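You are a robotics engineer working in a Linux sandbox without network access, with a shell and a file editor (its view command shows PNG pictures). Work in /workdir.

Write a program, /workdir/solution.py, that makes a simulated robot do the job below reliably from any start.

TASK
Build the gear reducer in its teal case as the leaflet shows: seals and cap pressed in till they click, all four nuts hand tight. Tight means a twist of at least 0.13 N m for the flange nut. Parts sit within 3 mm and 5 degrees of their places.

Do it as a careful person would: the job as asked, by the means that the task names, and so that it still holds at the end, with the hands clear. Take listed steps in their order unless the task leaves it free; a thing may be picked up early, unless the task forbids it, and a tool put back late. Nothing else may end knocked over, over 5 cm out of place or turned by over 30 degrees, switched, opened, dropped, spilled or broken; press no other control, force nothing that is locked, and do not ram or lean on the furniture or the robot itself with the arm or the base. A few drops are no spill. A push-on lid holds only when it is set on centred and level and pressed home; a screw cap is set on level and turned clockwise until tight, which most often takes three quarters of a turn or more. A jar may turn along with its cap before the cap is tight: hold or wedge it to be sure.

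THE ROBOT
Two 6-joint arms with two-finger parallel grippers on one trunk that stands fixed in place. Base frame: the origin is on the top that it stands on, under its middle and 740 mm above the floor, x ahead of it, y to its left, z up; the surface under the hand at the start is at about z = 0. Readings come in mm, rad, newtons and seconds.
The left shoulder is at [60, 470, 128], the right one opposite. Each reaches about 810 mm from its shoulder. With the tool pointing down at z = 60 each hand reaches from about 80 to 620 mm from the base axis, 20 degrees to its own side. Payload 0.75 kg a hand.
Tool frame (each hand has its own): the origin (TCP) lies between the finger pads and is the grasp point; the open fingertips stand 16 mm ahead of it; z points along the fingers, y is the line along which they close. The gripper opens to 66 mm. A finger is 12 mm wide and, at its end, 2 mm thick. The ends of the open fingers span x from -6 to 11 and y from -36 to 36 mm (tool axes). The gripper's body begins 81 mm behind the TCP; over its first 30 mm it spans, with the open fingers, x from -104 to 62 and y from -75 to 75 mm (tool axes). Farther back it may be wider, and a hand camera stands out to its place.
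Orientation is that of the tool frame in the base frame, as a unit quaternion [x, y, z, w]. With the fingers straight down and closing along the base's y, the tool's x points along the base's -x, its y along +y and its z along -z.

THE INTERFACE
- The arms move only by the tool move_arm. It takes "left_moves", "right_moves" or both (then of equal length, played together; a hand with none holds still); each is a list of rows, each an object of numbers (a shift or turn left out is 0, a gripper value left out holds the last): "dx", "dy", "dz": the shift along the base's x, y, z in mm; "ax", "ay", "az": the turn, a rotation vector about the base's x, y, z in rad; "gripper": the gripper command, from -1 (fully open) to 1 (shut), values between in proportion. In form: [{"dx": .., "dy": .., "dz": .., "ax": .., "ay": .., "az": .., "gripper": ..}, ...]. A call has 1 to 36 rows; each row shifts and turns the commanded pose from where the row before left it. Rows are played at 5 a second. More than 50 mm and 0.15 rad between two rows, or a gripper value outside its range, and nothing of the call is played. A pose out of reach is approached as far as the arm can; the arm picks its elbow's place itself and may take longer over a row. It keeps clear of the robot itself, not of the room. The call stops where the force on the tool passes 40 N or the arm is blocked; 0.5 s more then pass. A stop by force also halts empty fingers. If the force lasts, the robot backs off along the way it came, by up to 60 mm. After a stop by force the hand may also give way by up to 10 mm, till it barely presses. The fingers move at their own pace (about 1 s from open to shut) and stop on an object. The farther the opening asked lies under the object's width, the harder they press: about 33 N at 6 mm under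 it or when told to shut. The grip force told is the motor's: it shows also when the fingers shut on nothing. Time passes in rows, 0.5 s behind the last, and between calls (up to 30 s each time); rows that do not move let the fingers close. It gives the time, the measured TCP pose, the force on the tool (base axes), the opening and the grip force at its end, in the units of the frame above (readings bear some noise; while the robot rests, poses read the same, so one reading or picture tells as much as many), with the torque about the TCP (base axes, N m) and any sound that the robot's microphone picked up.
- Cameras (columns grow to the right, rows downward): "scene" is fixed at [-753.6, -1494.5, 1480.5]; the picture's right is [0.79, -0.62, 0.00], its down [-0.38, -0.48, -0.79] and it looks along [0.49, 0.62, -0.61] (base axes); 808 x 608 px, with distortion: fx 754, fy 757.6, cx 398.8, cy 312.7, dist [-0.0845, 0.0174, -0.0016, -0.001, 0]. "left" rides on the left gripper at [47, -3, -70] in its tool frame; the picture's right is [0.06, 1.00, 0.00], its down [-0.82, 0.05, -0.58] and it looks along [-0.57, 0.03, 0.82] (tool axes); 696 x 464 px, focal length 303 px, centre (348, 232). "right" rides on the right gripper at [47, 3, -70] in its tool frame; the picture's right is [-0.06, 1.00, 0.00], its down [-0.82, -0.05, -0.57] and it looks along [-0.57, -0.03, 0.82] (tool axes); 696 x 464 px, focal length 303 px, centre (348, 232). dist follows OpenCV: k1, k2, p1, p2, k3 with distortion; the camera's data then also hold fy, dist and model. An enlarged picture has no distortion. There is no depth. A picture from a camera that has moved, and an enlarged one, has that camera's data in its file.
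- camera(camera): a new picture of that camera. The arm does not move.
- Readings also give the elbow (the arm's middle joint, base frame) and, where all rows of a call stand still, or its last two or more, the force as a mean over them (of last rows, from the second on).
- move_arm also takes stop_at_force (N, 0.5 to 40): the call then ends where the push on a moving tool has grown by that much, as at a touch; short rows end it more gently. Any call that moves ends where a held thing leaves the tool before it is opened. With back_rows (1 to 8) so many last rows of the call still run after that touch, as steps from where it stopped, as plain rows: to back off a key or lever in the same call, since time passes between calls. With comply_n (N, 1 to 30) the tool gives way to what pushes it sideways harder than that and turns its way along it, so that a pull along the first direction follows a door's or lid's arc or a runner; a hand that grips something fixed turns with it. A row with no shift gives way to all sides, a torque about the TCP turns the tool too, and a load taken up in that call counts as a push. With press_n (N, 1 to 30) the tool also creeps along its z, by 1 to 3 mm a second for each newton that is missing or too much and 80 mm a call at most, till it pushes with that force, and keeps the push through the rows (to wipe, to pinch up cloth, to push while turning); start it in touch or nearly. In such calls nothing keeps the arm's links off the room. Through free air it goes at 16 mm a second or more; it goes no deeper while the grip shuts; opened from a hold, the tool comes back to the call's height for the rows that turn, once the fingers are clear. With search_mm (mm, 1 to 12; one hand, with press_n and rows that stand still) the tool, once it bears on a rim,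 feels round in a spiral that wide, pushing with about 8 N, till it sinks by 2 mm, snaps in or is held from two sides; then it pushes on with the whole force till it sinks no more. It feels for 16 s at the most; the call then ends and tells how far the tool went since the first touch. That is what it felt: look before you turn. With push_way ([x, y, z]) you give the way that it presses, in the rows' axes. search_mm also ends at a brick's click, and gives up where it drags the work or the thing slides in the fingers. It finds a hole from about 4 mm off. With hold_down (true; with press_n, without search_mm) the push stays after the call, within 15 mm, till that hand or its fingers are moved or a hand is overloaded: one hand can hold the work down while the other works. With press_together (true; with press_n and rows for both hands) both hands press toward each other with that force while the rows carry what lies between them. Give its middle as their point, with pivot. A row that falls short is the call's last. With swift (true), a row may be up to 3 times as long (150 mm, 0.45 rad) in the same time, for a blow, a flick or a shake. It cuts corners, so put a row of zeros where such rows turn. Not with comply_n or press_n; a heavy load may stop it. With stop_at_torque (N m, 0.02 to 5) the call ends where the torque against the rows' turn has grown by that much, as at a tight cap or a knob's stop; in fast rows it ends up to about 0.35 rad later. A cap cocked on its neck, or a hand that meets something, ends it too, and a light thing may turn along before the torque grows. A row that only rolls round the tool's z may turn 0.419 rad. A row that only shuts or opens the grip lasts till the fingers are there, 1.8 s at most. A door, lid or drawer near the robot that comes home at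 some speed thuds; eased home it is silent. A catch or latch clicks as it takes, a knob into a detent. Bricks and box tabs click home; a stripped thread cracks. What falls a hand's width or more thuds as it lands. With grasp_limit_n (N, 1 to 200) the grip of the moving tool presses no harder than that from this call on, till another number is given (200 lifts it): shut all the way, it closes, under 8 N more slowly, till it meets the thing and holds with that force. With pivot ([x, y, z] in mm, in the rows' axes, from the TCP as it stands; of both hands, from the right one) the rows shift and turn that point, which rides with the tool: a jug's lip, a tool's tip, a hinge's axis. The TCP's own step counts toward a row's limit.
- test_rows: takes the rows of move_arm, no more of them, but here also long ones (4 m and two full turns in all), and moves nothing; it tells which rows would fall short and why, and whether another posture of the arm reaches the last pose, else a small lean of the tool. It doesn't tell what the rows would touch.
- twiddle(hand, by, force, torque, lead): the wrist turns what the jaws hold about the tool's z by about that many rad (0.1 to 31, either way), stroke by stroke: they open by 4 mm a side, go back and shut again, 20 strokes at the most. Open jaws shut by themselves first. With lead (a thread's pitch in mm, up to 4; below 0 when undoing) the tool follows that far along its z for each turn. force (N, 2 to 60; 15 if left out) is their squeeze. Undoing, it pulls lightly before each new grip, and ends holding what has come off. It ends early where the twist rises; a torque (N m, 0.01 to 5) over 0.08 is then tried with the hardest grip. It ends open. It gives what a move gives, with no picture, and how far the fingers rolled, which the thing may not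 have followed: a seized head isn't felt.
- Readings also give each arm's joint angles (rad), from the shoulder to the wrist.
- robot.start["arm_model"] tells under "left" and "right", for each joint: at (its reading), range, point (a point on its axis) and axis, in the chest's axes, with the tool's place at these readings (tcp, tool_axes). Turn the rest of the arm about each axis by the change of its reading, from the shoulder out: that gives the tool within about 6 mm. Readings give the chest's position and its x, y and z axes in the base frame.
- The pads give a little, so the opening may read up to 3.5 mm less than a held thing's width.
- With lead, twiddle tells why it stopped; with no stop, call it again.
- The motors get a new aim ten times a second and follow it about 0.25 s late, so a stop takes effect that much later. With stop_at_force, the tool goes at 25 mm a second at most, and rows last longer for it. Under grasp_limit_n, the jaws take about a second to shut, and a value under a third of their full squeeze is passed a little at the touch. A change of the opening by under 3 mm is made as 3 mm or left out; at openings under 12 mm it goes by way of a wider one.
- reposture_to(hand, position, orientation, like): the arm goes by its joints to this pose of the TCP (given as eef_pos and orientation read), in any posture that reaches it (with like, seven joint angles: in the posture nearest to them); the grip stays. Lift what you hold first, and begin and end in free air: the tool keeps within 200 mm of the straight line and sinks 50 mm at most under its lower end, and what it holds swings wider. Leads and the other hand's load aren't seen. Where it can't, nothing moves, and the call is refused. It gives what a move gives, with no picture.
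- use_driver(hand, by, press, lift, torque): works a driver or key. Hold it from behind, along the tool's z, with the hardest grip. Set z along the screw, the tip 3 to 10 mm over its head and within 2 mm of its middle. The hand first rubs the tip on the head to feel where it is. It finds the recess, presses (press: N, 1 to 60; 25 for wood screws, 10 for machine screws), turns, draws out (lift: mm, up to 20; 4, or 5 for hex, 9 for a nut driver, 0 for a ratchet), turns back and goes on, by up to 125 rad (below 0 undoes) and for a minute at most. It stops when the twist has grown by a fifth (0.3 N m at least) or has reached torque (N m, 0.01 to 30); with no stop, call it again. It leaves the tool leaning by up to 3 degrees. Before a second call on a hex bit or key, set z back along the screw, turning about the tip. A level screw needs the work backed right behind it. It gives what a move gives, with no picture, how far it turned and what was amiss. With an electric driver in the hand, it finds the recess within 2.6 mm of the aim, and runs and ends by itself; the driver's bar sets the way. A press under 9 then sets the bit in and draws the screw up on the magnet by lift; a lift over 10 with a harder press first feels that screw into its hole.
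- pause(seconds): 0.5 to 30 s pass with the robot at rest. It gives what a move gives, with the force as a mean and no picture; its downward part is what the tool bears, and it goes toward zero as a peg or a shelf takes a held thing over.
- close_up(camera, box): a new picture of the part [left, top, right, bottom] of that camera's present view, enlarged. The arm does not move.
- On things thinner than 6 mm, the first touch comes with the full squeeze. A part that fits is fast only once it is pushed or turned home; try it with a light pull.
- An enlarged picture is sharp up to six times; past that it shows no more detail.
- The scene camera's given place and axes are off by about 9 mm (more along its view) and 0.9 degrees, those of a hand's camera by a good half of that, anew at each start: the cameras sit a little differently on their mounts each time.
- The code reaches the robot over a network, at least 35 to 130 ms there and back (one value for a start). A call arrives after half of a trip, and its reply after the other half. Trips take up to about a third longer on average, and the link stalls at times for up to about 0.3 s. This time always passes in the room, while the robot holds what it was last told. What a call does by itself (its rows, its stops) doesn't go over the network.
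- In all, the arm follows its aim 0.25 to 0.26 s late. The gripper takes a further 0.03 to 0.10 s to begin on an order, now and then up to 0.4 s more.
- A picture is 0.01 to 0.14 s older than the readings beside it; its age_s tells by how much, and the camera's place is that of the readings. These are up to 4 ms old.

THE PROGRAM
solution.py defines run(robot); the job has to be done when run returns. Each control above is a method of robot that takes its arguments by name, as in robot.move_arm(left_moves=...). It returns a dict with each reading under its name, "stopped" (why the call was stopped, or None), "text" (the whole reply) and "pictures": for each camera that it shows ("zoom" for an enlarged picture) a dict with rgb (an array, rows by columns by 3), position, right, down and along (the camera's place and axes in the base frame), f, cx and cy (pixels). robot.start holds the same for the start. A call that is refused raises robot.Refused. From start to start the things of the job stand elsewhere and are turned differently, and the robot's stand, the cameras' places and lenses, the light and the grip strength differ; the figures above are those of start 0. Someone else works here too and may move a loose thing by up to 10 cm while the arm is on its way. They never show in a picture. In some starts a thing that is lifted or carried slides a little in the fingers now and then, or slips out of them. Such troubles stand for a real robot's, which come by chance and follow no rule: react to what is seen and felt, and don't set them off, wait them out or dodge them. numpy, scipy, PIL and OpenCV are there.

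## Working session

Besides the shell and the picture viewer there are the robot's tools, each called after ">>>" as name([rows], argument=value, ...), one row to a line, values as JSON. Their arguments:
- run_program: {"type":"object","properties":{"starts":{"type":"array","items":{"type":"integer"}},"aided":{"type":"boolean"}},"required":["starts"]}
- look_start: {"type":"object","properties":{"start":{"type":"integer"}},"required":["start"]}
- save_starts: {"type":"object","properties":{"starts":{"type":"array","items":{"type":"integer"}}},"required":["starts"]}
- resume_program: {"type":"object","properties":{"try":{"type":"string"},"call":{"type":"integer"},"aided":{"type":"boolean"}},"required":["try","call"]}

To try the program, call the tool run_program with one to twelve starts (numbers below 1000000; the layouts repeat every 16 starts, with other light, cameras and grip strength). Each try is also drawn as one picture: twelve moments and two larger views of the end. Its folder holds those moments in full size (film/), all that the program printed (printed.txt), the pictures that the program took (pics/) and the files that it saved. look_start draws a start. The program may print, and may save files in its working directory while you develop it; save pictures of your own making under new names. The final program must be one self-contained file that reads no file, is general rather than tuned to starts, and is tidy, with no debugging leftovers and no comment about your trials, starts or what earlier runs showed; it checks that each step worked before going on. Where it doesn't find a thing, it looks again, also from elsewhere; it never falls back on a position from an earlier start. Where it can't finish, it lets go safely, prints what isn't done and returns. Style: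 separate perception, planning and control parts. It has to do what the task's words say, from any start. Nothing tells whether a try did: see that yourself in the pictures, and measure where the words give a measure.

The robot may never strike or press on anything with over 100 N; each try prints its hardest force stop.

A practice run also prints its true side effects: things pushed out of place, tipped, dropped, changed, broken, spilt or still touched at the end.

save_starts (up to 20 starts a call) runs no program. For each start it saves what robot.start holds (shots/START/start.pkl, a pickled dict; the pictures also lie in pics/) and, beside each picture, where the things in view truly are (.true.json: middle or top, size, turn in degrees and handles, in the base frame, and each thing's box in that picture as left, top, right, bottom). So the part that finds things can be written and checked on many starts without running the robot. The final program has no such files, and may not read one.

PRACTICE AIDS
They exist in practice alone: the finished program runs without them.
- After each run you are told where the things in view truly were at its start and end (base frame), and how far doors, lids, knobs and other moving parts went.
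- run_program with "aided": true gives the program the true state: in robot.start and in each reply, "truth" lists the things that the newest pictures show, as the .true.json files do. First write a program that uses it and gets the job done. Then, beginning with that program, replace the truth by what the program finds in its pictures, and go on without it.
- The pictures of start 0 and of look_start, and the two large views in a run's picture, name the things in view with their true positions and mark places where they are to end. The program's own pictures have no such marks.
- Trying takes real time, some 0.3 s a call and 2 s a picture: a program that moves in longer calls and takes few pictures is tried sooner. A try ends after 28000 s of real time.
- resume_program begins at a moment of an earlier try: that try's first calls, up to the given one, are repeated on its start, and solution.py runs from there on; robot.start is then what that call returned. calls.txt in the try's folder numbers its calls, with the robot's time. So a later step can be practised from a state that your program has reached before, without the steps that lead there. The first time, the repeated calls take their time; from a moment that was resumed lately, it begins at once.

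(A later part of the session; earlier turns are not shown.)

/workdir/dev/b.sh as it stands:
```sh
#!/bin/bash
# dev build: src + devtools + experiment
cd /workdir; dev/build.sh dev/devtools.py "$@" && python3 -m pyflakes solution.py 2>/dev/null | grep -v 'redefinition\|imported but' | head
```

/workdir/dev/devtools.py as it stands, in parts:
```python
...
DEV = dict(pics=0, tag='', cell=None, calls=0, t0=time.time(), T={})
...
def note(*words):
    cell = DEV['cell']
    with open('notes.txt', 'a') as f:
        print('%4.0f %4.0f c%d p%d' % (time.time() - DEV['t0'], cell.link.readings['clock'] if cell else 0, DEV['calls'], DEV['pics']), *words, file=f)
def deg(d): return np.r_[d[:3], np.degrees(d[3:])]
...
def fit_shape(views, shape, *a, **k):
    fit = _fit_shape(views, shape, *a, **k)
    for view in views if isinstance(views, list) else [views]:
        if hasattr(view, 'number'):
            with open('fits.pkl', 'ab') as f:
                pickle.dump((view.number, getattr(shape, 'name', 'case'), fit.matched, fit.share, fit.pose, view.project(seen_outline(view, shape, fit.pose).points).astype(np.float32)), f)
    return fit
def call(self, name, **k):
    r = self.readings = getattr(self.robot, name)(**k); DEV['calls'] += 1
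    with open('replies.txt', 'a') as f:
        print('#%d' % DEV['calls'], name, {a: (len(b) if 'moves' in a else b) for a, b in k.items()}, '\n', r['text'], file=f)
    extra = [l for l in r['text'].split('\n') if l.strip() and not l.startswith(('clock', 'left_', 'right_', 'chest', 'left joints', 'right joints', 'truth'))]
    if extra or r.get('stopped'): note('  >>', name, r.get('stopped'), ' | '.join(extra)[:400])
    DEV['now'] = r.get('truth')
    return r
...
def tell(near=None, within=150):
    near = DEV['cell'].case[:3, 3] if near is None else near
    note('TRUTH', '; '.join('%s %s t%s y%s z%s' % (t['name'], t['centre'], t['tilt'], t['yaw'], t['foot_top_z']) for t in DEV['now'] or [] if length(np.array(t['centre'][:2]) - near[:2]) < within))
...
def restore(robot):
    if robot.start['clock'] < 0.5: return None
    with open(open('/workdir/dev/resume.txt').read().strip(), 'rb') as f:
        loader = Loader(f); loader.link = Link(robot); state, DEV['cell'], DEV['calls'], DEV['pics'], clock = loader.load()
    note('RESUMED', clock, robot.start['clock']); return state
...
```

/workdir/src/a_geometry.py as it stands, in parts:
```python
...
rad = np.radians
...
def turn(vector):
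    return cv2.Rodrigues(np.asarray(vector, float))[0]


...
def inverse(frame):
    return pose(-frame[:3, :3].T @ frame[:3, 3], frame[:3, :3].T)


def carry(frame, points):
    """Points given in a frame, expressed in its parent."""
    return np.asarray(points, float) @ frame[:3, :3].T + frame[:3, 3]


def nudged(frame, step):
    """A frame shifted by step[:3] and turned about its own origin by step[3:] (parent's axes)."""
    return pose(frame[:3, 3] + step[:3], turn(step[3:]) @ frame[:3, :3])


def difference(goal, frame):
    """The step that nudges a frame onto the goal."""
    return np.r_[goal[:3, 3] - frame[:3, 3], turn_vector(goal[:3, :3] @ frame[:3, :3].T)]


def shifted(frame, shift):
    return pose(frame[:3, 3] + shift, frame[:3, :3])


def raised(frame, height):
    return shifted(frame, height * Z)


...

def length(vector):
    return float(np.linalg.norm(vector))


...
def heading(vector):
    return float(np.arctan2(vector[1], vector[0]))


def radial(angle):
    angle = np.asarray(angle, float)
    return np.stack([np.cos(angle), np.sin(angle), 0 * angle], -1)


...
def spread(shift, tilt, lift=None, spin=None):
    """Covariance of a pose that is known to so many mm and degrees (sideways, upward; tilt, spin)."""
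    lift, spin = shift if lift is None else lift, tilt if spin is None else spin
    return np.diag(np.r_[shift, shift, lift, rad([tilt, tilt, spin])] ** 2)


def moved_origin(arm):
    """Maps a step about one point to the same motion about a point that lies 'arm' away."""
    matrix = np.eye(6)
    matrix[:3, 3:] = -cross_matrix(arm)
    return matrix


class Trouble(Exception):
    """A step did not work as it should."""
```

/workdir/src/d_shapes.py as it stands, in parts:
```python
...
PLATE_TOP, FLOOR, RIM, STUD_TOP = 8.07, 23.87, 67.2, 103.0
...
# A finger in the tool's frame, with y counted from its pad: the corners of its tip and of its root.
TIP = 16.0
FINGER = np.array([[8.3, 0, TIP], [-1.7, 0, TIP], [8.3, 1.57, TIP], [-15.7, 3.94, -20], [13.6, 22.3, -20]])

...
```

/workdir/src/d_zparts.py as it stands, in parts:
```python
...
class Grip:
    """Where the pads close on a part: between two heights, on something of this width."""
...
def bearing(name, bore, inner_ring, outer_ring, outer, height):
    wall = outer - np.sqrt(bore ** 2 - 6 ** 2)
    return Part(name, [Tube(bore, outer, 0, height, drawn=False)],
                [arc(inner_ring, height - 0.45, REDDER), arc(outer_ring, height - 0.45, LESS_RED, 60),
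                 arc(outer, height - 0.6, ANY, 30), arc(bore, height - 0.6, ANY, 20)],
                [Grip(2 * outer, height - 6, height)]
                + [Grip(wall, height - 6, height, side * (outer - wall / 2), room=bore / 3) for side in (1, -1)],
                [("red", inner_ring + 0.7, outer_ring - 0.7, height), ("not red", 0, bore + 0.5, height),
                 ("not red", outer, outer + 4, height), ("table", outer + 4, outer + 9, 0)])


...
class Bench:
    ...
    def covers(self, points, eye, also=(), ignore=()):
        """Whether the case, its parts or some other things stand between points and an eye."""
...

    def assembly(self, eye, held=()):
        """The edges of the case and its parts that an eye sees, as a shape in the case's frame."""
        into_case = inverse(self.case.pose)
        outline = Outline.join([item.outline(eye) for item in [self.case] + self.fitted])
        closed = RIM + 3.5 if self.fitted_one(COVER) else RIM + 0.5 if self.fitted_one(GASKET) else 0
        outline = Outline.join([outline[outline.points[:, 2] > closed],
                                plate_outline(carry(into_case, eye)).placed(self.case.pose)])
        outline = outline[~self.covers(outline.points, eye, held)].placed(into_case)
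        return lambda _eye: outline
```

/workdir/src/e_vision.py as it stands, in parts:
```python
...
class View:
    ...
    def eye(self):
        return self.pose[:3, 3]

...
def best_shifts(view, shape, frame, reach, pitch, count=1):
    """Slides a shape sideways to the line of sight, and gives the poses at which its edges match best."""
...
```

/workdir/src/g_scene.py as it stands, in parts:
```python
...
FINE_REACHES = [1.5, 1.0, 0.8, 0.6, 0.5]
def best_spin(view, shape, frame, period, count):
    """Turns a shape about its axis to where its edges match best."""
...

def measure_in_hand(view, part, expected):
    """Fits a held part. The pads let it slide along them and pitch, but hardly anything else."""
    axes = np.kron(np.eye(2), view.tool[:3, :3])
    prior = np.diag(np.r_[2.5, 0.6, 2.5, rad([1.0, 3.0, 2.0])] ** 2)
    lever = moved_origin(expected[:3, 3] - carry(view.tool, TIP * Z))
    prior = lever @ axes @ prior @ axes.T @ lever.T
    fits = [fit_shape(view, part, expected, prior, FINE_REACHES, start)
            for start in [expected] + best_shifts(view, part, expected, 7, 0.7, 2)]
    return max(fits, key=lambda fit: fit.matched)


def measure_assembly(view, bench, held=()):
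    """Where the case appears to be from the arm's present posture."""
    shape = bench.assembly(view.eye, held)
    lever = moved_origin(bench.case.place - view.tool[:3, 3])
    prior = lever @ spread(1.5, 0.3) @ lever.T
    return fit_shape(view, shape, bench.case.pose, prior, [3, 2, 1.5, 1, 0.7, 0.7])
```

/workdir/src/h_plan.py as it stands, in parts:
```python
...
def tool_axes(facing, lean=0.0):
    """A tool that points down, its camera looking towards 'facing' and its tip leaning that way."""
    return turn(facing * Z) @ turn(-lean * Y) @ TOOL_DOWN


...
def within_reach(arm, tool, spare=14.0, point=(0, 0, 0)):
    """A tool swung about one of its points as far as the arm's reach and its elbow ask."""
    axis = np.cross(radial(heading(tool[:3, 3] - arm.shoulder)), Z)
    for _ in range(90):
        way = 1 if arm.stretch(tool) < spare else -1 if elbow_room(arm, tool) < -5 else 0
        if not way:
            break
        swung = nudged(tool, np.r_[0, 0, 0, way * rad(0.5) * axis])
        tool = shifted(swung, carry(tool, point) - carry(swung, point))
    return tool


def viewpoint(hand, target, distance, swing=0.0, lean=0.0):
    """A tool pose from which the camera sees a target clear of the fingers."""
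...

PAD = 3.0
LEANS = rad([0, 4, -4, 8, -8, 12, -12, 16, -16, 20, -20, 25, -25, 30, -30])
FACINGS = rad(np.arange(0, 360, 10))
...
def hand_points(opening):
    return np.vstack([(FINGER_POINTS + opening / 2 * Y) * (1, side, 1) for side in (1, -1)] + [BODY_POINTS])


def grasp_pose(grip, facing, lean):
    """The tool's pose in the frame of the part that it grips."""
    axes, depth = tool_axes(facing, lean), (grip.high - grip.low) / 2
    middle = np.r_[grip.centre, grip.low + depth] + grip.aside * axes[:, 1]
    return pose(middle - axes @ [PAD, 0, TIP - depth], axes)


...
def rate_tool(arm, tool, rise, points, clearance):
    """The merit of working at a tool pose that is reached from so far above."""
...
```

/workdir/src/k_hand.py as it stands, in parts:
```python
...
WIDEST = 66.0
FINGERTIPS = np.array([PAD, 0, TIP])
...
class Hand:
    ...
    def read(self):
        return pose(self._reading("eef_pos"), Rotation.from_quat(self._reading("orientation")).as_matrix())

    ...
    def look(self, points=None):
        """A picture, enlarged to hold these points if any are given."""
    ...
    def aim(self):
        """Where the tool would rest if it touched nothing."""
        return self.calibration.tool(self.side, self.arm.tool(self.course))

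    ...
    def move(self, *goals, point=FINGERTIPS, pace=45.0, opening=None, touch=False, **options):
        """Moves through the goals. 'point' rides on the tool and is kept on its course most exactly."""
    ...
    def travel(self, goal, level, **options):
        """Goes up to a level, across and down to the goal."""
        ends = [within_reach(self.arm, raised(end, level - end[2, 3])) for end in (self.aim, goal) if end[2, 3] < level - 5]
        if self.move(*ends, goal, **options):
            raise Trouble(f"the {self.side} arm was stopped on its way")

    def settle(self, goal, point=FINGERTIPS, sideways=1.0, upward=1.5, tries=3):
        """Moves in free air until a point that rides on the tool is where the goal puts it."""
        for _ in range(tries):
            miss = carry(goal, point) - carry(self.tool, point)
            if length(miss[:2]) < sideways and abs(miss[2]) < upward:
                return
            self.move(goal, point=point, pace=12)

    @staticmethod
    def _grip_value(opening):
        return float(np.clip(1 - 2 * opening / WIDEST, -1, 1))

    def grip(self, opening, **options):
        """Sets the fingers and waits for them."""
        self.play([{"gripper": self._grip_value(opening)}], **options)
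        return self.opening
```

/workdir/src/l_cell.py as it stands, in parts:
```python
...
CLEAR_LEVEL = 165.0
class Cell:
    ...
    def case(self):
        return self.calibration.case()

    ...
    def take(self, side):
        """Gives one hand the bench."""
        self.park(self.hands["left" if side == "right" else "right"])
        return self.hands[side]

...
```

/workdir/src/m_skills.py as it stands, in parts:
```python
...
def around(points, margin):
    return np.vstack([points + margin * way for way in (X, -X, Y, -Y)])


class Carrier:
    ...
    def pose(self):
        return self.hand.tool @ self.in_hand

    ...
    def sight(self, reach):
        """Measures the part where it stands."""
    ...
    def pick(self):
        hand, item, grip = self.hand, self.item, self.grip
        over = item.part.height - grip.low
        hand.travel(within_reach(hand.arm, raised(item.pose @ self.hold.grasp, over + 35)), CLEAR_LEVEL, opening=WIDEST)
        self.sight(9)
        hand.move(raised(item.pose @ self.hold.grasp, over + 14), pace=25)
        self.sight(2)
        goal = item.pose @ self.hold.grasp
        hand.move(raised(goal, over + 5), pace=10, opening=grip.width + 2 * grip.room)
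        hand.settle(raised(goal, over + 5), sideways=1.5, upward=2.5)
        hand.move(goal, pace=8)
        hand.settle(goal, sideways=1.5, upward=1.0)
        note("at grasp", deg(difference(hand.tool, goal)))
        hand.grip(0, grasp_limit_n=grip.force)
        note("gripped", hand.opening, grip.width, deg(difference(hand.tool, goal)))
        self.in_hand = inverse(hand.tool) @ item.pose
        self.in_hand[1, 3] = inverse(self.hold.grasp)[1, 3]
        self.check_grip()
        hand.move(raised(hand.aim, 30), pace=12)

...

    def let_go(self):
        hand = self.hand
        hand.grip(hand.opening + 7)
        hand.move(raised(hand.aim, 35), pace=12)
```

```bash
cd /workdir; grep -v 'case right\|case left' runs/018_start2/notes.txt | cut -c1-230; tail -22 runs/018_start9/notes.txt | cut -c1-300
```

```text
  64   67 c57 p26 CHECKPOINT  57
  66   67 c57 p26 PLAN large bearing [ 399. -486.    0.] right 17.261408622121934 [ -4. 270. 350.] 30.92241499157607
  74   75 c60 p27 sight large bearing 0.85 [-0.35 -2.26 -0.02 -0.03 -0.02 -0.  ]
  76   76 c62 p28 sight large bearing 0.81 [-0.12  0.12 -0.12 -0.04 -0.01 -0.  ]
  80   80 c65 p28 at grasp [ 0.53 -0.71 -0.38 -0.36 -0.05 -0.21]
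  82   82 c66 p28 gripped 11.7 12.47718275575613 [ 0.85 -0.72 -0.37 -0.25 -0.18 -0.22]
  85   83 c68 p29 in hand 0.8 71 [-1.18  0.22  0.01  0.28  0.28  0.01] from plan [-0.3   0.22 -0.24  0.05  0.46 -0.22]
  92   88 c70 p30 in hand 0.74 66 [ 0.23 -0.3  -0.23  0.08 -0.12 -0.07] from plan [-0.07 -0.08 -0.48  0.13  0.34 -0.29]
  93   88 c71 p31 case seen 0.61 141 [-0.53 -0.17  0.86  0.03  0.09 -0.09]
  95   90 c72 p31    go 22.9 [0. 0.] [-0.1  -1.44 19.54  0.09 -0.23 -0.03] [ 0.6  1.3 -0.2]
  97   90 c73 p32 in hand 0.7 62 [-0.31 -0.09  0.16  0.17  0.34 -0.06] from plan [-0.39 -0.17 -0.32  0.29  0.68 -0.35]
  98   90 c74 p33 case seen 0.52 80 [-0.57 -0.18  0.65 -0.17  0.04  0.03]
  99   92 c75 p33    go 15.9 [0. 0.] [-0.59 -1.78 14.06  0.1  -0.39 -0.13] [1.3 1.6 0. ]
 101   93 c76 p33    go 10.9 [0. 0.] [-0.62  1.1  14.69  0.59 -0.22  0.09] [-3.2 -3.5  0. ]
 104   95 c77 p33    go 3.4 [0. 0.] [-0.1  -0.14  2.8   0.24 -0.07 -0.3 ] [-0.7 -0.6  3.3]
 104   95 c77 p33 ENTERED 0
 105   96 c78 p33    go 3.0 [0. 0.] [ 0.11 -0.05  2.5   0.24 -0.08 -0.3 ] [-1.2 -1.6  3.5]
 107   96 c79 p34 in hand 0.78 69 [ 0.51 -0.13 -0.47  0.49  1.51  0.1 ] from plan [ 0.13 -0.3  -0.79  0.78  2.19 -0.25]
 107   96 c79 p34 miss [-0.4  -0.09  3.    0.04  1.5  -0.37]
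 111  100 c82 p35 TRUTH large ball bearing [360.0, -70.0, 23.0] t0 y172.0 z[17.0, 29.0]; spacer sleeve [471.0, 48.0, 8.0] t0 y33.0 z[0.0, 17.0]
 113  100 c82 p35 PLAN small bearing [ 137. -189.    0.] right 0.0 [ 0. 10.  0.] 36.705596913273865
 120  106 c84 p36 sight small bearing 0.78 [ 1.35  0.76 -1.42 -0.   -0.   -0.  ]
 122  108 c86 p37 sight small bearing 0.81 [ 0.03  0.07  0.3   0.01 -0.01  0.  ]
 124  111 c88 p37 at grasp [-0.71 -1.25 -0.2   0.07 -0.2   0.17]
 126  112 c89 p37 gripped 33.7 35.0 [-0.71 -1.54 -1.09  0.   -0.11  0.07]
 130  114 c91 p38 in hand 0.84 109 [-0.13  0.19  0.15  0.07 -1.24  0.06] from plan [-1.79  0.19 -0.94 -0.04 -1.21  0.13]
 138  118 c93 p39 in hand 0.74 95 [-0.05 -0.4   0.18 -0.01  0.48 -0.1 ] from plan [-1.84 -0.21 -0.75 -0.06 -0.72  0.03]
 139  118 c94 p40 case seen 0.64 240 [-0.7   0.07  0.66 -0.03 -0.03  0.27]
 142  120 c95 p40    go 22.9 [0. 0.] [-0.39 -0.11 18.02 -0.63  0.46 -0.11] [ 0.3  1.8 -0.3]
 143  120 c96 p41 in hand 0.75 98 [ 0.01  0.02 -0.05 -0.09 -0.04 -0.  ] from plan [-1.84 -0.2  -0.81 -0.14 -0.76  0.03]
 144  120 c97 p42 case seen 0.71 143 [-0.48  0.45  0.34  0.09 -0.21  0.3 ]
 146  122 c98 p42    go 15.9 [0. 0.] [ 0.83 -0.72 16.43 -0.69  0.14  0.06] [1.1 1.3 1.2]
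 148  123 c99 p42    go 10.9 [0. 0.] [-0.48  0.48 10.77 -0.34  0.24  0.24] [0.1 1.6 0.2]
 150  124 c100 p42    go 3.4 [0. 0.] [-1.14  0.18  3.02  0.01  0.45  0.29] [1.8 1.5 8.7]
 150  124 c100 p42 ENTERED 0
 153  126 c101 p42    go 3.0 [0. 0.] [-0.45 -0.61  2.13  0.01  0.45 -0.06] [1.3 3.  5.3]
 154  126 c102 p43 in hand 0.78 101 [ 0.06  0.12  0.15 -0.18  3.98  0.05] from plan [-1.78 -0.08 -0.65 -0.33  3.22  0.08]
 154  126 c102 p43 miss [-0.51 -0.5   1.97  0.18  4.43 -0.12]
 158  129 c105 p44 TRUTH small ball bearing [360.0, -12.0, 26.0] t13 y81.0 z[16.0, 36.0]; large ball bearing [360.0, -70.0, 23.0] t0 y172.0 z[17.0, 29.0]; spacer sleeve [471.0, 48.0, 8.0] t0 y33.0 z[0.0, 17.0]
 164  129 c105 p44 PLAN small bearing [ 257. -216.    0.] right -11.041424229600446 [ 8. 30. 30.] 24.026011135325444
 173  139 c107 p45 sight small bearing 0.87 [ 1.64  0.03 -0.93  0.03 -0.01  0.  ]
 175  140 c109 p46 sight small bearing 0.87 [ 0.06  0.24  0.23  0.05 -0.05 -0.01]
 179  144 c112 p46 at grasp [-0.33 -0.89 -0.99  0.17 -0.43  0.28]
 181  145 c113 p46 gripped 12.1 12.917151540799107 [-0.14 -1.07 -1.08  0.13 -0.32  0.28]
 185  147 c115 p47 in hand 0.89 66 [ 0.61  0.03  0.12 -0.07 -1.11 -0.03] from plan [-0.4   0.03 -0.86 -0.2  -0.8   0.27]
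 192  151 c117 p48 in hand 0.83 62 [ 0.09  0.11 -0.07 -0.09 -0.91  0.08] from plan [-0.31  0.15 -0.93 -0.29 -1.72  0.36]
 193  151 c118 p49 case seen 0.45 179 [-0.49  0.67  0.46 -0.07  0.    0.01]
 195  153 c119 p49    go 22.9 [0. 0.] [-1.91  1.28 23.63 -0.12  0.03  0.18] [0.8 1.3 1.6]
 196  153 c120 p50 in hand 0.83 62 [-0.26 -0.04  0.   -0.15 -0.14  0.06] from plan [-0.56  0.11 -0.92 -0.44 -1.86  0.42]
 197  153 c121 p51 case seen 0.37 115 [-0.66  0.87  0.3  -0.06  0.03  0.01]
 199  154 c122 p51    go 15.9 [0. 0.] [ 0.43  0.18 17.42  0.22 -0.13  0.08] [-0.1  0.9  0.7]
 201  156 c123 p51    go 10.9 [0. 0.] [ 0.62  0.23 12.12  0.22 -0.14  0.19] [0.5 1.  0.9]
 204  158 c124 p51    go 3.4 [0. 0.] [ 0.66 -0.49  2.43  0.35 -0.24  0.11] [1.6 4.5 6.7]
 204  158 c124 p51 ENTERED 0
 206  159 c125 p51    go 3.0 [0. 0.] [ 0.66 -0.49  2.43  0.35 -0.24  0.11] [0.8 3.  6.9]
 207  159 c126 p52 in hand 0.78 56 [-0.26  0.18  0.23  0.   -0.32  0.14] from plan [-0.82  0.29 -0.69 -0.44 -2.18  0.55]
 207  159 c126 p52 miss [ 0.82 -0.19  2.23  0.52 -0.5  -0.02]
 212  162 c129 p53 TRUTH small ball bearing [360.0, -12.0, 26.0] t13 y81.0 z[16.0, 36.0]; small ball bearing [360.0, 36.0, 23.0] t0 y93.0 z[17.0, 28.0]; large ball bearing [360.0, -70.0, 23.0] t0 y172.0 z[17.0, 29.0]; spacer sleev
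 212  162 c129 p53 CHECKPOINT  129
 212  162 c129 p53 PLAN hollow shaft [ 354. -198.    0.] right 0.0 [  0. 130.  50.] 39.75081034399083
 216  165 c131 p54 sight hollow shaft 0.71 [ 1.52 -0.57  0.46  0.   -0.11  0.  ]
 218  166 c133 p55 sight hollow shaft 0.73 [-0.19 -0.05 -0.    0.01 -0.06  0.01]
 223  172 c137 p55 at grasp [ 0.73 -0.6   0.05  0.02 -0.42 -0.19]
 225  173 c138 p55 gripped 24.0 24.5 [ 0.63 -0.4   0.05  0.02 -0.43  0.28]
 228  175 c140 p56 in hand 0.75 117 [-0.37  1.14 -0.42 -0.47 -0.13  0.38] from plan [ 0.39  1.14 -0.4  -0.72  0.22  0.66]
 234  178 c142 p57 in hand 0.81 123 [ 0.4  -0.3   0.28  0.04  0.17 -0.14] from plan [ 0.8   0.84 -0.11 -0.68  0.39  0.52]
 235  178 c143 p58 case seen 0.71 371 [ 0.06 -0.16  0.35  0.02 -0.17  0.13]
 238  180 c144 p58    go 27.5 [0. 0.] [-0.23 -1.61 26.45  0.05  0.03  0.16] [ 3.6  5.1 -1.7]
 239  180 c145 p59 in hand 0.83 126 [ 0.53  0.   -0.17 -0.01  0.27 -0.01] from plan [ 1.33  0.84 -0.29 -0.68  0.67  0.52]
 240  180 c146 p60 case seen 0.74 286 [-0.17 -0.33  0.4   0.1  -0.26  0.12]
 241  182 c147 p60    go 20.5 [0. 0.] [ 0.04 -0.54 20.53  0.15 -0.04  0.01] [ 3.9  4.9 -1.6]
 243  183 c148 p60    go 15.5 [0. 0.] [-0.12 -0.6  14.41  0.34 -0.21 -0.04] [ 3.4  4.5 -1.6]
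 246  185 c149 p60    go 8.0 [0. 0.] [ 0.37 -0.39  9.91  0.64 -0.33 -0.13] [ 2.9  3.8 -1.8]
 249  186 c150 p60    go 15.5 [0. 0.] [ 0.74  1.41 16.79  0.69 -0.43 -0.08] [-0.2 -1.2 -4.1]
 250  186 c151 p61 in hand 0.86 133 [-0.53  0.2  -0.03  0.01 -0.1   0.14] from plan [ 0.8   1.03 -0.32 -0.67  0.56  0.66]
 252  188 c152 p61    go 8.0 [0. 0.] [ 1.38  0.95 12.26  0.72 -0.41  0.16] [-2.2 -3.  -2.3]
 254  190 c153 p61    go 15.5 [0. 0.] [ 1.35 -0.04 17.17  0.08 -0.05 -0.04] [-3.8 -3.5 -2.7]
 257  192 c154 p61    go 8.0 [0. 0.] [-0.54  0.27  6.27  0.06 -0.06  0.14] [ 1.5 -0.1 -0.4]
 257  192 c154 p61 ENTERED 2
 260  193 c155 p61    go 0.0 [0. 0.] [-0.55  0.56  0.37  0.36 -0.19  0.19] [1.2 2.4 5.2]
 261  193 c156 p62 in hand 0.91 142 [ 0.19 -0.2   0.22  0.14  0.04 -0.03] from plan [ 0.99  0.83 -0.1  -0.53  0.6   0.63]
 261  193 c156 p62 miss [-0.51  0.29  0.15  0.24 -0.27  0.21]
 265  196 c159 p63 TRUTH small ball bearing [360.0, -12.0, 26.0] t13 y81.0 z[16.0, 36.0]; small ball bearing [360.0, 36.0, 23.0] t0 y93.0 z[17.0, 28.0]; large ball bearing [360.0, -70.0, 23.0] t0 y173.0 z[17.0, 29.0]; hollow outpu
 265  196 c159 p63 CHECKPOINT  159
 213  168 c128 p47 in hand 0.21 20 [0. 0. 0. 0. 0. 0.] from plan [ 5.64  0.    4.21 -0.01  1.27 -0.09]
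 220  172 c129 p47   >> move_arm None stops so far: 1, the hardest at 40 N
 221  172 c130 p48 in hand 0.21 20 [0. 0. 0. 0. 0. 0.] from plan [ 5.64  0.    4.21 -0.01  1.27 -0.09]
 222  172 c131 p49 case seen 0.65 222 [ 0.39 -0.19 -0.03  0.15 -0.01  0.07]
 224  174 c132 p49   >> move_arm None stops so far: 1, the hardest at 40 N
 224  174 c132 p49    go 22.9 [0. 0.] [-0.67 -0.66 23.54 -0.04  0.45 -0.14] [-3.8 -6.7 -1.2]
 225  174 c133 p50 in hand 0.28 27 [0. 0. 0. 0. 0. 0.] from plan [ 5.64  0.    4.21 -0.01  1.27 -0.09]
 226  174 c134 p51 case seen 0.58 209 [ 0.63 -0.18 -0.34  0.   -0.23 -0.09]
 228  176 c135 p51   >> move_arm None stops so far: 1, the hardest at 40 N
 228  176 c135 p51    go 15.9 [0. 0.] [-0.45 -1.73 11.02 -0.46 -0.11  0.16] [-1.3 -3.5 -1.4]
 230  177 c136 p51   >> move_arm None stops so far: 1, the hardest at 40 N
 230  177 c136 p51    go 10.9 [0. 0.] [ 0.27 -0.8  11.39  0.11  0.17 -0.12] [-1.8 -3.8  0.1]
 232  179 c137 p51   >> move_arm None stops so far: 1, the hardest at 40 N
 232  179 c137 p51    go 3.4 [0. 0.] [ 1.8   0.68  9.09  0.27 -0.51 -0.15] [-2.4 -2.2  9.3]
 234  180 c138 p51   >> move_arm None stops so far: 1, the hardest at 40 N
 234  180 c138 p51    go 10.9 [0. 0.] [ 1.15  2.12 11.91  0.34 -0.5   0.26] [-3.  -6.8 -1. ]
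 235  180 c139 p52 in hand 0.26 25 [0. 0. 0. 0. 0. 0.] from plan [ 5.64  0.    4.21 -0.01  1.27 -0.09]
 238  182 c140 p52   >> move_arm stopped in row 6 (right hand): the held thing left the tool; the commanded pose is now the measured one stops so far: 1, the hardest at 40 N | stopped in row 6 (right hand): the held thing left the tool; the commanded pose is now the measured one
 238  182 c140 p52    go 3.4 [0. 0.] [-1.65  0.22  2.53  0.    0.03 -0.21] [-1.5 -2.   1.9]
 238  182 c140 p52 ENTERED 1
 240  183 c141 p52   >> move_arm None stops so far: 1, the hardest at 40 N
 240  183 c141 p52    go 3.0 [0. 0.] [ 1.3   2.52  9.89  0.73 -0.39 -0.19] [0.4 1.1 0.8]
```

```bash
cd /workdir; sed -i "s/'right joints', 'truth'))\]/'right joints', 'truth', 'stops so far'))]/" dev/devtools.py; grep -v 'case right\|case left' runs/018_start9/notes.txt | tail -36 | head -15 | cut -c1-250; grep -h 'ENTERED\|miss\|PLAN' runs/018_start{0,9,11}/notes.txt | cut -c1-150; rm -f pics/a.png; python3 dev/show.py 018_start9 45-48,50,52 3 0.7
```

```text
 173  139 c108 p42    go 3.4 [0. 0.] [ 0.33 -0.19  3.85 -0.47 -0.56 -0.08] [ 0.5 -1.2  0.9]
 173  139 c108 p42 ENTERED 0
 175  140 c109 p42    go 3.0 [0. 0.] [-0.12 -0.29  3.44 -0.47 -0.67 -0.2 ] [ 1.4 -0.6  2.5]
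 175  140 c110 p43 in hand 0.78 101 [-0.03  0.23  0.16 -0.01 -0.27  0.13] from plan [-0.3   0.05 -0.08  0.21 -1.71  0.22]
 175  140 c110 p43 miss [-0.09 -0.06  3.28 -0.46 -0.95 -0.32]
 179  143 c113 p44 TRUTH small ball bearing [360.0, 38.0, 23.0] t0 y20.0 z[17.0, 28.0]; large ball bearing [360.0, -20.0, 23.0] t0 y143.0 z[17.0, 29.0]; spacer sleeve [228.0, 101.0, 8.0] t0 y-2.0 z[0.0, 17.0]
 184  143 c113 p44 PLAN small bearing [ 242. -261.    0.] right -11.041424229600446 [ 16. 230.  30.] 11.544937485287074
 196  155 c116 p45 sight small bearing 0.91 [-2.01  2.06 -1.21 -0.01  0.01 -0.  ]
 198  156 c118 p46 sight small bearing 0.85 [ 0.04  0.1   0.18  0.02 -0.03  0.  ]
 208  165 c125 p46   >> move_arm stopped in row 3 (right hand): the force on the tool passed its limit at 40 N (the readings are from after the stop); the commanded pose is now the measured one stops so far: 1, the hardest at 40 N | stopped in row 3 
 208  165 c125 p46 at grasp [ 2.54  2.13  5.3   0.79 -0.71  0.03]
 210  166 c126 p46   >> move_arm None stops so far: 1, the hardest at 40 N
 210  166 c126 p46 gripped 10.1 12.917151540799107 [ 2.68  2.47  5.67  0.88 -0.92 -0.09]
 212  168 c127 p46   >> move_arm None stops so far: 1, the hardest at 40 N
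 213  168 c128 p47 in hand 0.21 20 [0. 0. 0. 0. 0. 0.] from plan [ 5.64  0.    4.21 -0.01  1.27 -0.09]
  63   63 c57 p26 PLAN large bearing [ 297. -250.    0.] right 17.261408622121934 [  0. 330. 350.] 30.576664089253903
  96   87 c76 p33 ENTERED 0
  99   88 c78 p34 miss [ 0.29 -0.68  3.63  0.46 -0.12 -0.02]
 105   91 c81 p35 PLAN small bearing [129. -61.   0.] right 0.0 [ 0. 20.  0.] 33.50565702914477
 144  118 c101 p42 ENTERED 0
 147  119 c103 p43 miss [-1.22 -0.11  4.39  0.4  -0.11  0.05]
 155  122 c106 p44 PLAN small bearing [ 335. -432.    0.] right -11.041424229600446 [ 12. 350.  30.] 18.250364801434504
 195  152 c124 p51 ENTERED 0
 198  153 c126 p52 miss [-0.08 -0.16  2.89  0.79 -0.99 -0.32]
 202  156 c129 p53 PLAN hollow shaft [ 386. -248.    0.] right 0.0 [  0. 260.  50.] 39.11812029992369
 237  180 c151 p60 ENTERED 0
 241  182 c153 p61 miss [-0.07  0.19  1.13  0.39 -0.24 -0.46]
  74   67 c57 p26 PLAN large bearing [ 149. -312.    0.] right 17.261408622121934 [  0. 300. 350.] 29.092640799008784
 117  100 c80 p33 ENTERED 0
 120  101 c82 p34 miss [-0.42 -1.23  4.7   0.14  0.38  0.21]
 128  104 c85 p35 PLAN small bearing [232. -29.   0.] left 0.0 [ 0. 70.  0.] 36.877684121078964
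 173  139 c108 p42 ENTERED 0
 175  140 c110 p43 miss [-0.09 -0.06  3.28 -0.46 -0.95 -0.32]
 184  143 c113 p44 PLAN small bearing [ 242. -261.    0.] right -11.041424229600446 [ 16. 230.  30.] 11.544937485287074
 238  182 c140 p52 ENTERED 1
  71   68 c57 p26 PLAN large bearing [ 215. -393.    0.] right 17.261408622121934 [  0. 180. 350.] 30.735631469397397
 105   94 c76 p33 ENTERED 0
 108   95 c78 p34 miss [-0.2  -0.4   4.13  0.56  0.6  -0.15]
 114   98 c81 p35 PLAN small bearing [ 314. -217.    0.] right 0.0 [  0. 280.   0.] 33.68890001533934
 160  128 c104 p43 ENTERED 2
 163  129 c106 p44 miss [-0.42 -0.29  2.1   0.06  2.66 -0.3 ]
 172  132 c109 p45 PLAN small bearing [251.  49.   0.] left -11.041424229600446 [  0. 150. 330.] 22.961165996930717
 212  162 c128 p52 ENTERED 0
 215  163 c130 p53 miss [-0.48  0.46  2.88 -0.17 -0.09 -0.09]
 220  166 c133 p54 PLAN hollow shaft [ 637. -304.    0.] right 0.0 [ 20. 170.  50.] 32.74825161330628
 257  193 c153 p61 ENTERED 0
 261  195 c155 p62 miss [ 0.34 -0.15  0.16  0.04 -0.36  0.21]
6
```

View /workdir/pics/a.png

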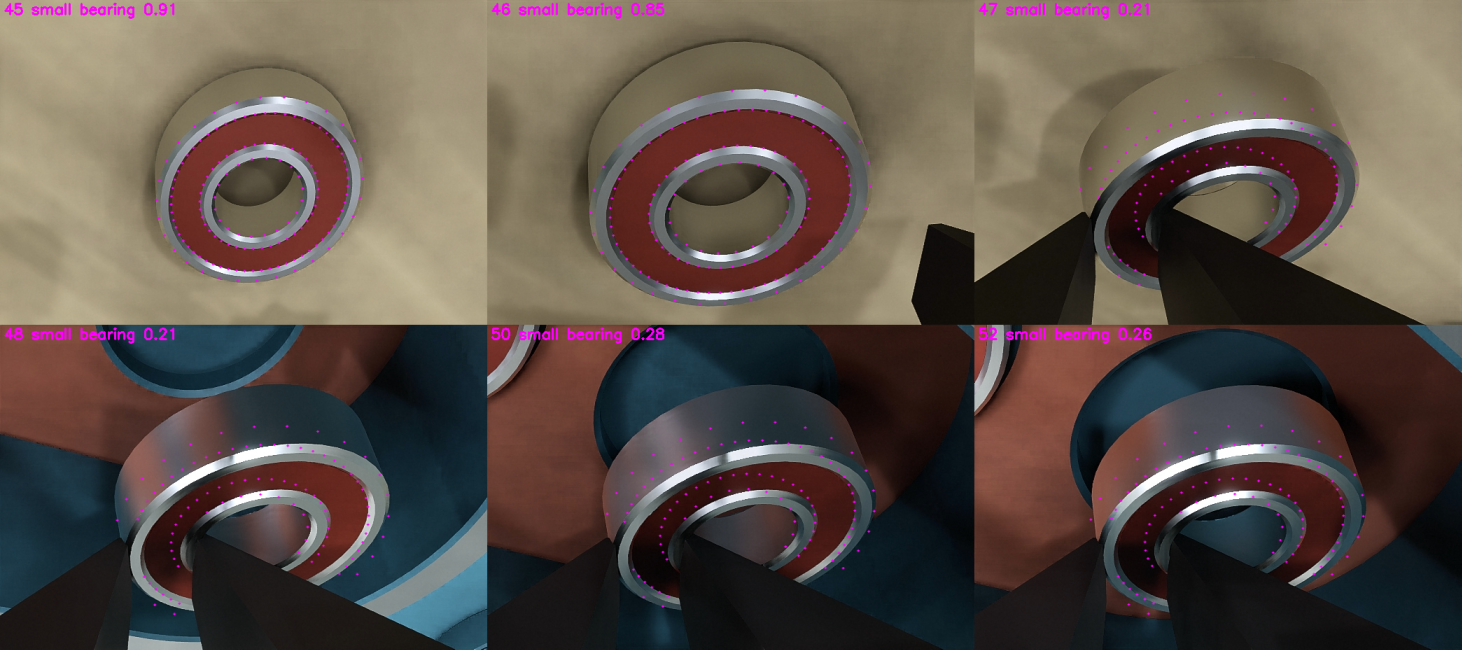

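```bash
cd /workdir; python3 - <<'E'
s=open('src/d_zparts.py').read()
s=s.replace("+ [Grip(wall, height - 6, height, side * (outer - wall / 2), room=bore / 3) for side in (1, -1)],",
 "+ [Grip(wall, height - 5, height, side * (outer - wall / 2), room=bore / 2) for side in (1, -1)],")
open('src/d_zparts.py','w').write(s)

s=open('src/g_scene.py').read()
a=s.index('def measure_in_hand'); b=s.index('def measure_assembly')
s=s[:a]+'''def measure_in_hand(view, part, expected):
    """Fits a held part. The pads let it slide along them and pitch, but hardly anything else."""
    axes, pads = np.kron(np.eye(2), view.tool[:3, :3]), carry(view.tool, [PAD, 0, TIP - 3])
    prior = np.diag(np.r_[2.5, 0.6, 2.5, rad([1.0, 3.0, 2.0])] ** 2)
    lever = moved_origin(expected[:3, 3] - pads)
    prior = lever @ axes @ prior @ axes.T @ lever.T
    fits = [fit_shape(view, part, expected, prior, FINE_REACHES, start)
            for start in [expected] + best_shifts(view, part, expected, 7, 0.7, 2)]
    for pitch in rad([5, -5, 10, -10, 16, -16, 23, -23]):
        if max(fit.share for fit in fits) < 0.6:
            start = best_shifts(view, part, turned_about(expected, pads, pitch * view.tool[:3, 1]), 9, 0.7)[0]
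            fits.append(fit_shape(view, part, start, prior, FINE_REACHES))
    return max(fits, key=lambda fit: fit.matched)


def measure_in_seat(view, part, seat):
    """Fits a part that has been set on its seat. It may stand too high or be cocked."""
    prior = spread(0.7, 6, 4, 4)
    starts = [raised(seat, height) for height in (0, 3, 7, 12)]
    starts += [nudged(seat, np.r_[0.22 * part.radius * Z, 0.22 * way]) for way in radial(np.arange(6) * np.pi / 3)]
    fits = []
    for start in starts:
        if part.fold > 1:
            start = best_spin(view, part, start, 2 * np.pi / part.fold, 8)
        fits.append(fit_shape(view, part, start, prior, FINE_REACHES))
        if fits[-1].share > 0.7:
            break
    return max(fits, key=lambda fit: fit.matched)


'''+s[b:]
open('src/g_scene.py','w').write(s)

s=open('src/a_geometry.py').read()
s=s.replace('''def length(vector):''','''def turned_about(frame, point, vector):
    """A frame turned by a rotation vector about a point of its parent."""
    return pose(point + turn(vector) @ (frame[:3, 3] - point), turn(vector) @ frame[:3, :3])


def length(vector):''')
open('src/a_geometry.py','w').write(s)

s=open('src/h_plan.py').read()
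s=s.replace('''        swung = nudged(tool, np.r_[0, 0, 0, way * rad(0.5) * axis])
        tool = shifted(swung, carry(tool, point) - carry(swung, point))
''','''        tool = turned_about(tool, carry(tool, point), way * rad(0.5) * axis)
''').replace('PAD = 3.0\n','')
s+='''

def plan_press(bench, arms, item, spans):
    """A hand, its pose and its opening for pressing on a part's top with both fingertips."""
    clearance, best, best_merit = bench.clearance([item]), None, -np.inf
    for span in spans:
        points, grip = hand_points(span), Grip(span, item.part.height, item.part.height)
        for lean in LEANS:
            for side, arm in arms.items():
                for facing in FACINGS:
                    tool = item.pose @ raised(grasp_pose(grip, facing, lean), 5 * abs(np.sin(lean)))
                    merit = rate_tool(arm, tool, 20, points, clearance) - 0.7 * np.degrees(abs(lean))
                    if merit > best_merit:
                        best, best_merit = (side, tool, span), merit
            if best_merit > 8 * np.log(12) - 0.7 * np.degrees(abs(lean)):
                break
    return best
'''
open('src/h_plan.py','w').write(s)
s=open('src/d_shapes.py').read()
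s=s.replace('TIP = 16.0\n','TIP, PAD = 16.0, 3.0\n')
open('src/d_shapes.py','w').write(s)

s=open('src/k_hand.py').read()
s=s.replace('''    @staticmethod
    def _grip_value''','''    def above(self, goal):
        return (carry(self.tool, FINGERTIPS) - carry(goal, FINGERTIPS))[2]

    def descend(self, goal):
        """Lowers the fingers to where they may touch something. Tells whether they got there."""
        self.move(goal, pace=7, touch=True)
        if 1.0 < abs(self.above(goal)) < 4:
            self.move(raised(goal, -0.8 * self.above(goal)), touch=True)
        return self.above(goal) < 1.8

    @staticmethod
    def _grip_value''')
open('src/k_hand.py','w').write(s)

s=open('src/m_skills.py').read()
a=s.index('        hand.move(raised(item.pose @ self.hold.grasp, over + 14)'); b=s.index('        note("at grasp"')
s=s[:a]+'''        for _ in range(4):
            hand.move(raised(item.pose @ self.hold.grasp, over + 14), pace=20)
            hand.grip(WIDEST)
            self.sight(3)
            goal = item.pose @ self.hold.grasp
            hand.move(raised(goal, over + 5), pace=10, opening=grip.width + 2 * grip.room)
            hand.settle(raised(goal, over + 5), sideways=1.5, upward=2.5)
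            if hand.descend(goal):
                break
            note("STALLED", deg(difference(hand.tool, goal)))
        else:
            raise Trouble(f"the fingers do not get round the {item.part.name}")
'''+s[b:]
a=s.index('    def let_go')
s=s[:a]+'''    def let_go(self):
        """Opens as far as there is room, and lifts the fingers clear."""
        hand, grip = self.hand, self.grip
        clearance = self.bench.clearance([self.item])
        fitting = (room for room in np.arange(grip.room, 2.5, -1) if
                   clearance(carry(hand.tool, hand_points(grip.width + 2 * room))) > 1)
        hand.grip(grip.width + 2 * next(fitting, 2.5))
        hand.move(raised(hand.aim, 12), raised(hand.aim, max(40, STUD_TOP + 25 - hand.aim[2, 3])), pace=12)


def inspect(hand, bench, item):
    """How far a part is from its place in the case, as a step, or None if it is not seen there."""
    hand.grip(WIDEST)
    offset = measure_assembly(hand.look(), bench).pose @ inverse(bench.case.pose)
    view = hand.look(around(item.hull, 12))
    fit = measure_in_seat(view, bench.uncovered(item), offset @ item.pose)
    miss = difference(fit.pose, offset @ item.pose)
    note("INSPECT", item.part.name, round(fit.share, 2), fit.matched, deg(miss))
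    return miss if fit.share > 0.3 else None


def press(cell, bench, item, spans, depth):
    """Presses on a part with both fingertips."""
    side, goal, span = plan_press(bench, cell.calibration.arms, item, spans)
    hand = cell.take(side)
    hand.travel(within_reach(hand.arm, raised(goal, 60)), CLEAR_LEVEL, opening=WIDEST)
    goal = measure_assembly(hand.look(), bench).pose @ inverse(bench.case.pose) @ goal
    hand.move(raised(goal, 20), pace=15, opening=span)
    hand.move(raised(goal, 12), pace=8)
    hand.move(raised(goal, -depth), pace=4, touch=True)
    note("pressed", side, span, deg(difference(hand.tool, goal)), hand.force)
    hand.move(raised(goal, 12), raised(goal, 60), pace=12)
    return hand
'''
open('src/m_skills.py','w').write(s)

s=open('src/d_zparts.py').read()
s=s.replace('''    def assembly(self, eye, held=()):''','''    def uncovered(self, item):
        """The shape of a fitted part without the edges that the rest of the assembly covers."""
        def shape(eye):
            outline = item.part(eye)
            return outline[~self.covers(carry(item.pose, outline.points), carry(item.pose, eye), ignore=[item])]
        return shape

    def assembly(self, eye, held=()):''')
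open('src/d_zparts.py','w').write(s)
s=open('src/g_scene.py').read()
s=s.replace('def measure_in_seat(view, part, seat):','def measure_in_seat(view, part, shape, seat):').replace('''            start = best_spin(view, part, start, 2 * np.pi / part.fold, 8)
        fits.append(fit_shape(view, part, start, prior, FINE_REACHES))
        if''','''            start = best_spin(view, shape, start, 2 * np.pi / part.fold, 8)
        fits.append(fit_shape(view, shape, start, prior, FINE_REACHES))
        if''')
open('src/g_scene.py','w').write(s)
s=open('src/m_skills.py').read()
s=s.replace('measure_in_seat(view, bench.uncovered(item)','measure_in_seat(view, item.part, bench.uncovered(item)')
open('src/m_skills.py','w').write(s)
E
cat > dev/exp2.py <<'E'

def run(robot):
    cell,bench=restore(robot)
    for item in bench.fitted[1:3]:
        DEV['tag']='inspect'
        h=cell.take('right')
        h.travel(viewpoint(h,item.place,190),CLEAR_LEVEL)
        miss=inspect(h,bench,item); tell()
        if miss is None or miss[2]>1.5 or length(miss[3:5])>rad(3):
            h=press(cell,bench,item,(24,16),3); inspect(h,bench,item); tell()
    shaft=bench.fitted[-1]; h=cell.take('right'); DEV['tag']='key'
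    out=heading(shaft.place-h.arm.shoulder)
    for a in (-2.2,-1.1,0,1.1,2.2):
        h.travel(within_reach(h.arm,pose(shaft.place+(88+16+15)*Z,tool_axes(out+a))),0)
        h.look(around(shaft.place+np.array([[0,0,10],[0,0,45]]),22))
    tell()
E
echo /workdir/runs/018_start2/ck_159.pkl > dev/resume.txt; dev/b.sh dev/exp2.py; tail -3 runs/018_start2/calls.txt
```

```text
1750 solution.py
157 194.5 s move_arm
158 196.2 s move_arm
159 196.3 s camera
```

>>> resume_program(try="018_start2", call=159, aided=true)

```text
start 2: the program ran to its end; ended at 232 s after 27 calls; force stops 0; side effects: none; picture: runs/019_start2/film.png
truly, at the start (base frame, mm): small ball bearing middle [137.0, -189.0, 6.0], turned 155.0 degrees; small ball bearing middle [226.0, -287.0, 6.0], turned -13.0 degrees; large ball bearing middle [181.0, -402.0, 6.0], turned 165.0 degrees; small ball bearing middle [257.0, -216.0, 6.0], turned 110.0 degrees; small ball bearing middle [318.0, -273.0, 6.0], turned -172.0 degrees; large ball bearing middle [399.0, -486.0, 6.0], turned 179.0 degrees; hollow output shaft middle [354.0, -198.0, 44.0], turned -2.0 degrees; input pinion shaft middle [277.0, -434.0, 52.0], turned -87.0 degrees; layshaft gear middle [552.0, -464.0, 34.0], turned -164.0 degrees; bronze output wheel middle [164.0, 93.0, 13.0], turned 161.0 degrees; spacer sleeve middle [471.0, 48.0, 8.0], turned 33.0 degrees; green gasket middle [255.0, 344.0, 11.0], turned -90.0 degrees; gear case cover middle [425.0, 251.0, 12.0], turned -90.0 degrees; small oil seal middle [63.0, -225.0, 4.0], turned -101.0 degrees; blind cap middle [261.0, -374.0, 4.0], turned 61.0 degrees; large oil seal middle [388.0, -365.0, 4.0], turned 33.0 degrees
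truly, at the end (base frame, mm): small ball bearing middle [360.0, -12.0, 23.0], turned 81.0 degrees; small ball bearing middle [226.0, -287.0, 6.0], turned -13.0 degrees; large ball bearing middle [181.0, -402.0, 6.0], turned 165.0 degrees; small ball bearing middle [360.0, 36.0, 23.0], turned 93.0 degrees; small ball bearing middle [318.0, -273.0, 6.0], turned -172.0 degrees; large ball bearing middle [360.0, -70.0, 23.0], turned 173.0 degrees; hollow output shaft middle [360.0, -70.0, 62.0], turned 10.0 degrees; input pinion shaft middle [277.0, -434.0, 52.0], turned -87.0 degrees; layshaft gear middle [552.0, -464.0, 34.0], turned -164.0 degrees; bronze output wheel middle [164.0, 93.0, 13.0], turned 161.0 degrees; spacer sleeve middle [471.0, 48.0, 8.0], turned 33.0 degrees; green gasket middle [255.0, 344.0, 11.0], turned -90.0 degrees; gear case cover middle [425.0, 251.0, 12.0], turned -90.0 degrees; small oil seal middle [63.0, -225.0, 4.0], turned -101.0 degrees; blind cap middle [261.0, -374.0, 4.0], turned 61.0 degrees; large oil seal middle [388.0, -365.0, 4.0], turned 33.0 degrees
```

```bash
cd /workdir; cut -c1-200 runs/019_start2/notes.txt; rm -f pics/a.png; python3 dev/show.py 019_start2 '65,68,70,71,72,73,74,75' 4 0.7
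```

```text
 236  196 c159 p63 RESUMED 196.2 196.3
 242  199 c163 p65 INSPECT small bearing 0.73 109 [-0.88  0.77  1.42 -0.95 11.84  0.07]
 242  199 c163 p65 TRUTH small ball bearing [360.0, -12.0, 26.0] t13 y81.0 z[16.0, 36.0]; small ball bearing [360.0, 36.0, 23.0] t0 y93.0 z[17.0, 28.0]; large ball bearing [360.0, -70.0, 23.0] t0 y173
 252  208 c168 p66 pressed right 16 [ 1.4  -0.42 -0.65 -0.05 -0.43 -0.13] [-3.  -4.7  0.6]
 257  211 c172 p68 INSPECT small bearing 0.66 99 [ 0.29  0.03 -0.55 -3.21  0.48 -0.  ]
 257  211 c172 p68 TRUTH small ball bearing [360.0, -12.0, 23.0] t0 y81.0 z[17.0, 28.0]; small ball bearing [360.0, 36.0, 23.0] t0 y93.0 z[17.0, 28.0]; large ball bearing [360.0, -70.0, 23.0] t0 y173.
 261  215 c176 p70 INSPECT small bearing 0.85 127 [-0.14  0.49 -1.52 -0.3  -0.25  0.  ]
 261  215 c176 p70 TRUTH small ball bearing [360.0, -12.0, 23.0] t0 y81.0 z[17.0, 28.0]; small ball bearing [360.0, 36.0, 23.0] t0 y93.0 z[17.0, 28.0]; large ball bearing [360.0, -70.0, 23.0] t0 y173.
 275  232 c186 p75 TRUTH small ball bearing [360.0, -12.0, 23.0] t0 y81.0 z[17.0, 28.0]; small ball bearing [360.0, 36.0, 23.0] t0 y93.0 z[17.0, 28.0]; large ball bearing [360.0, -70.0, 23.0] t0 y173.
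8
```

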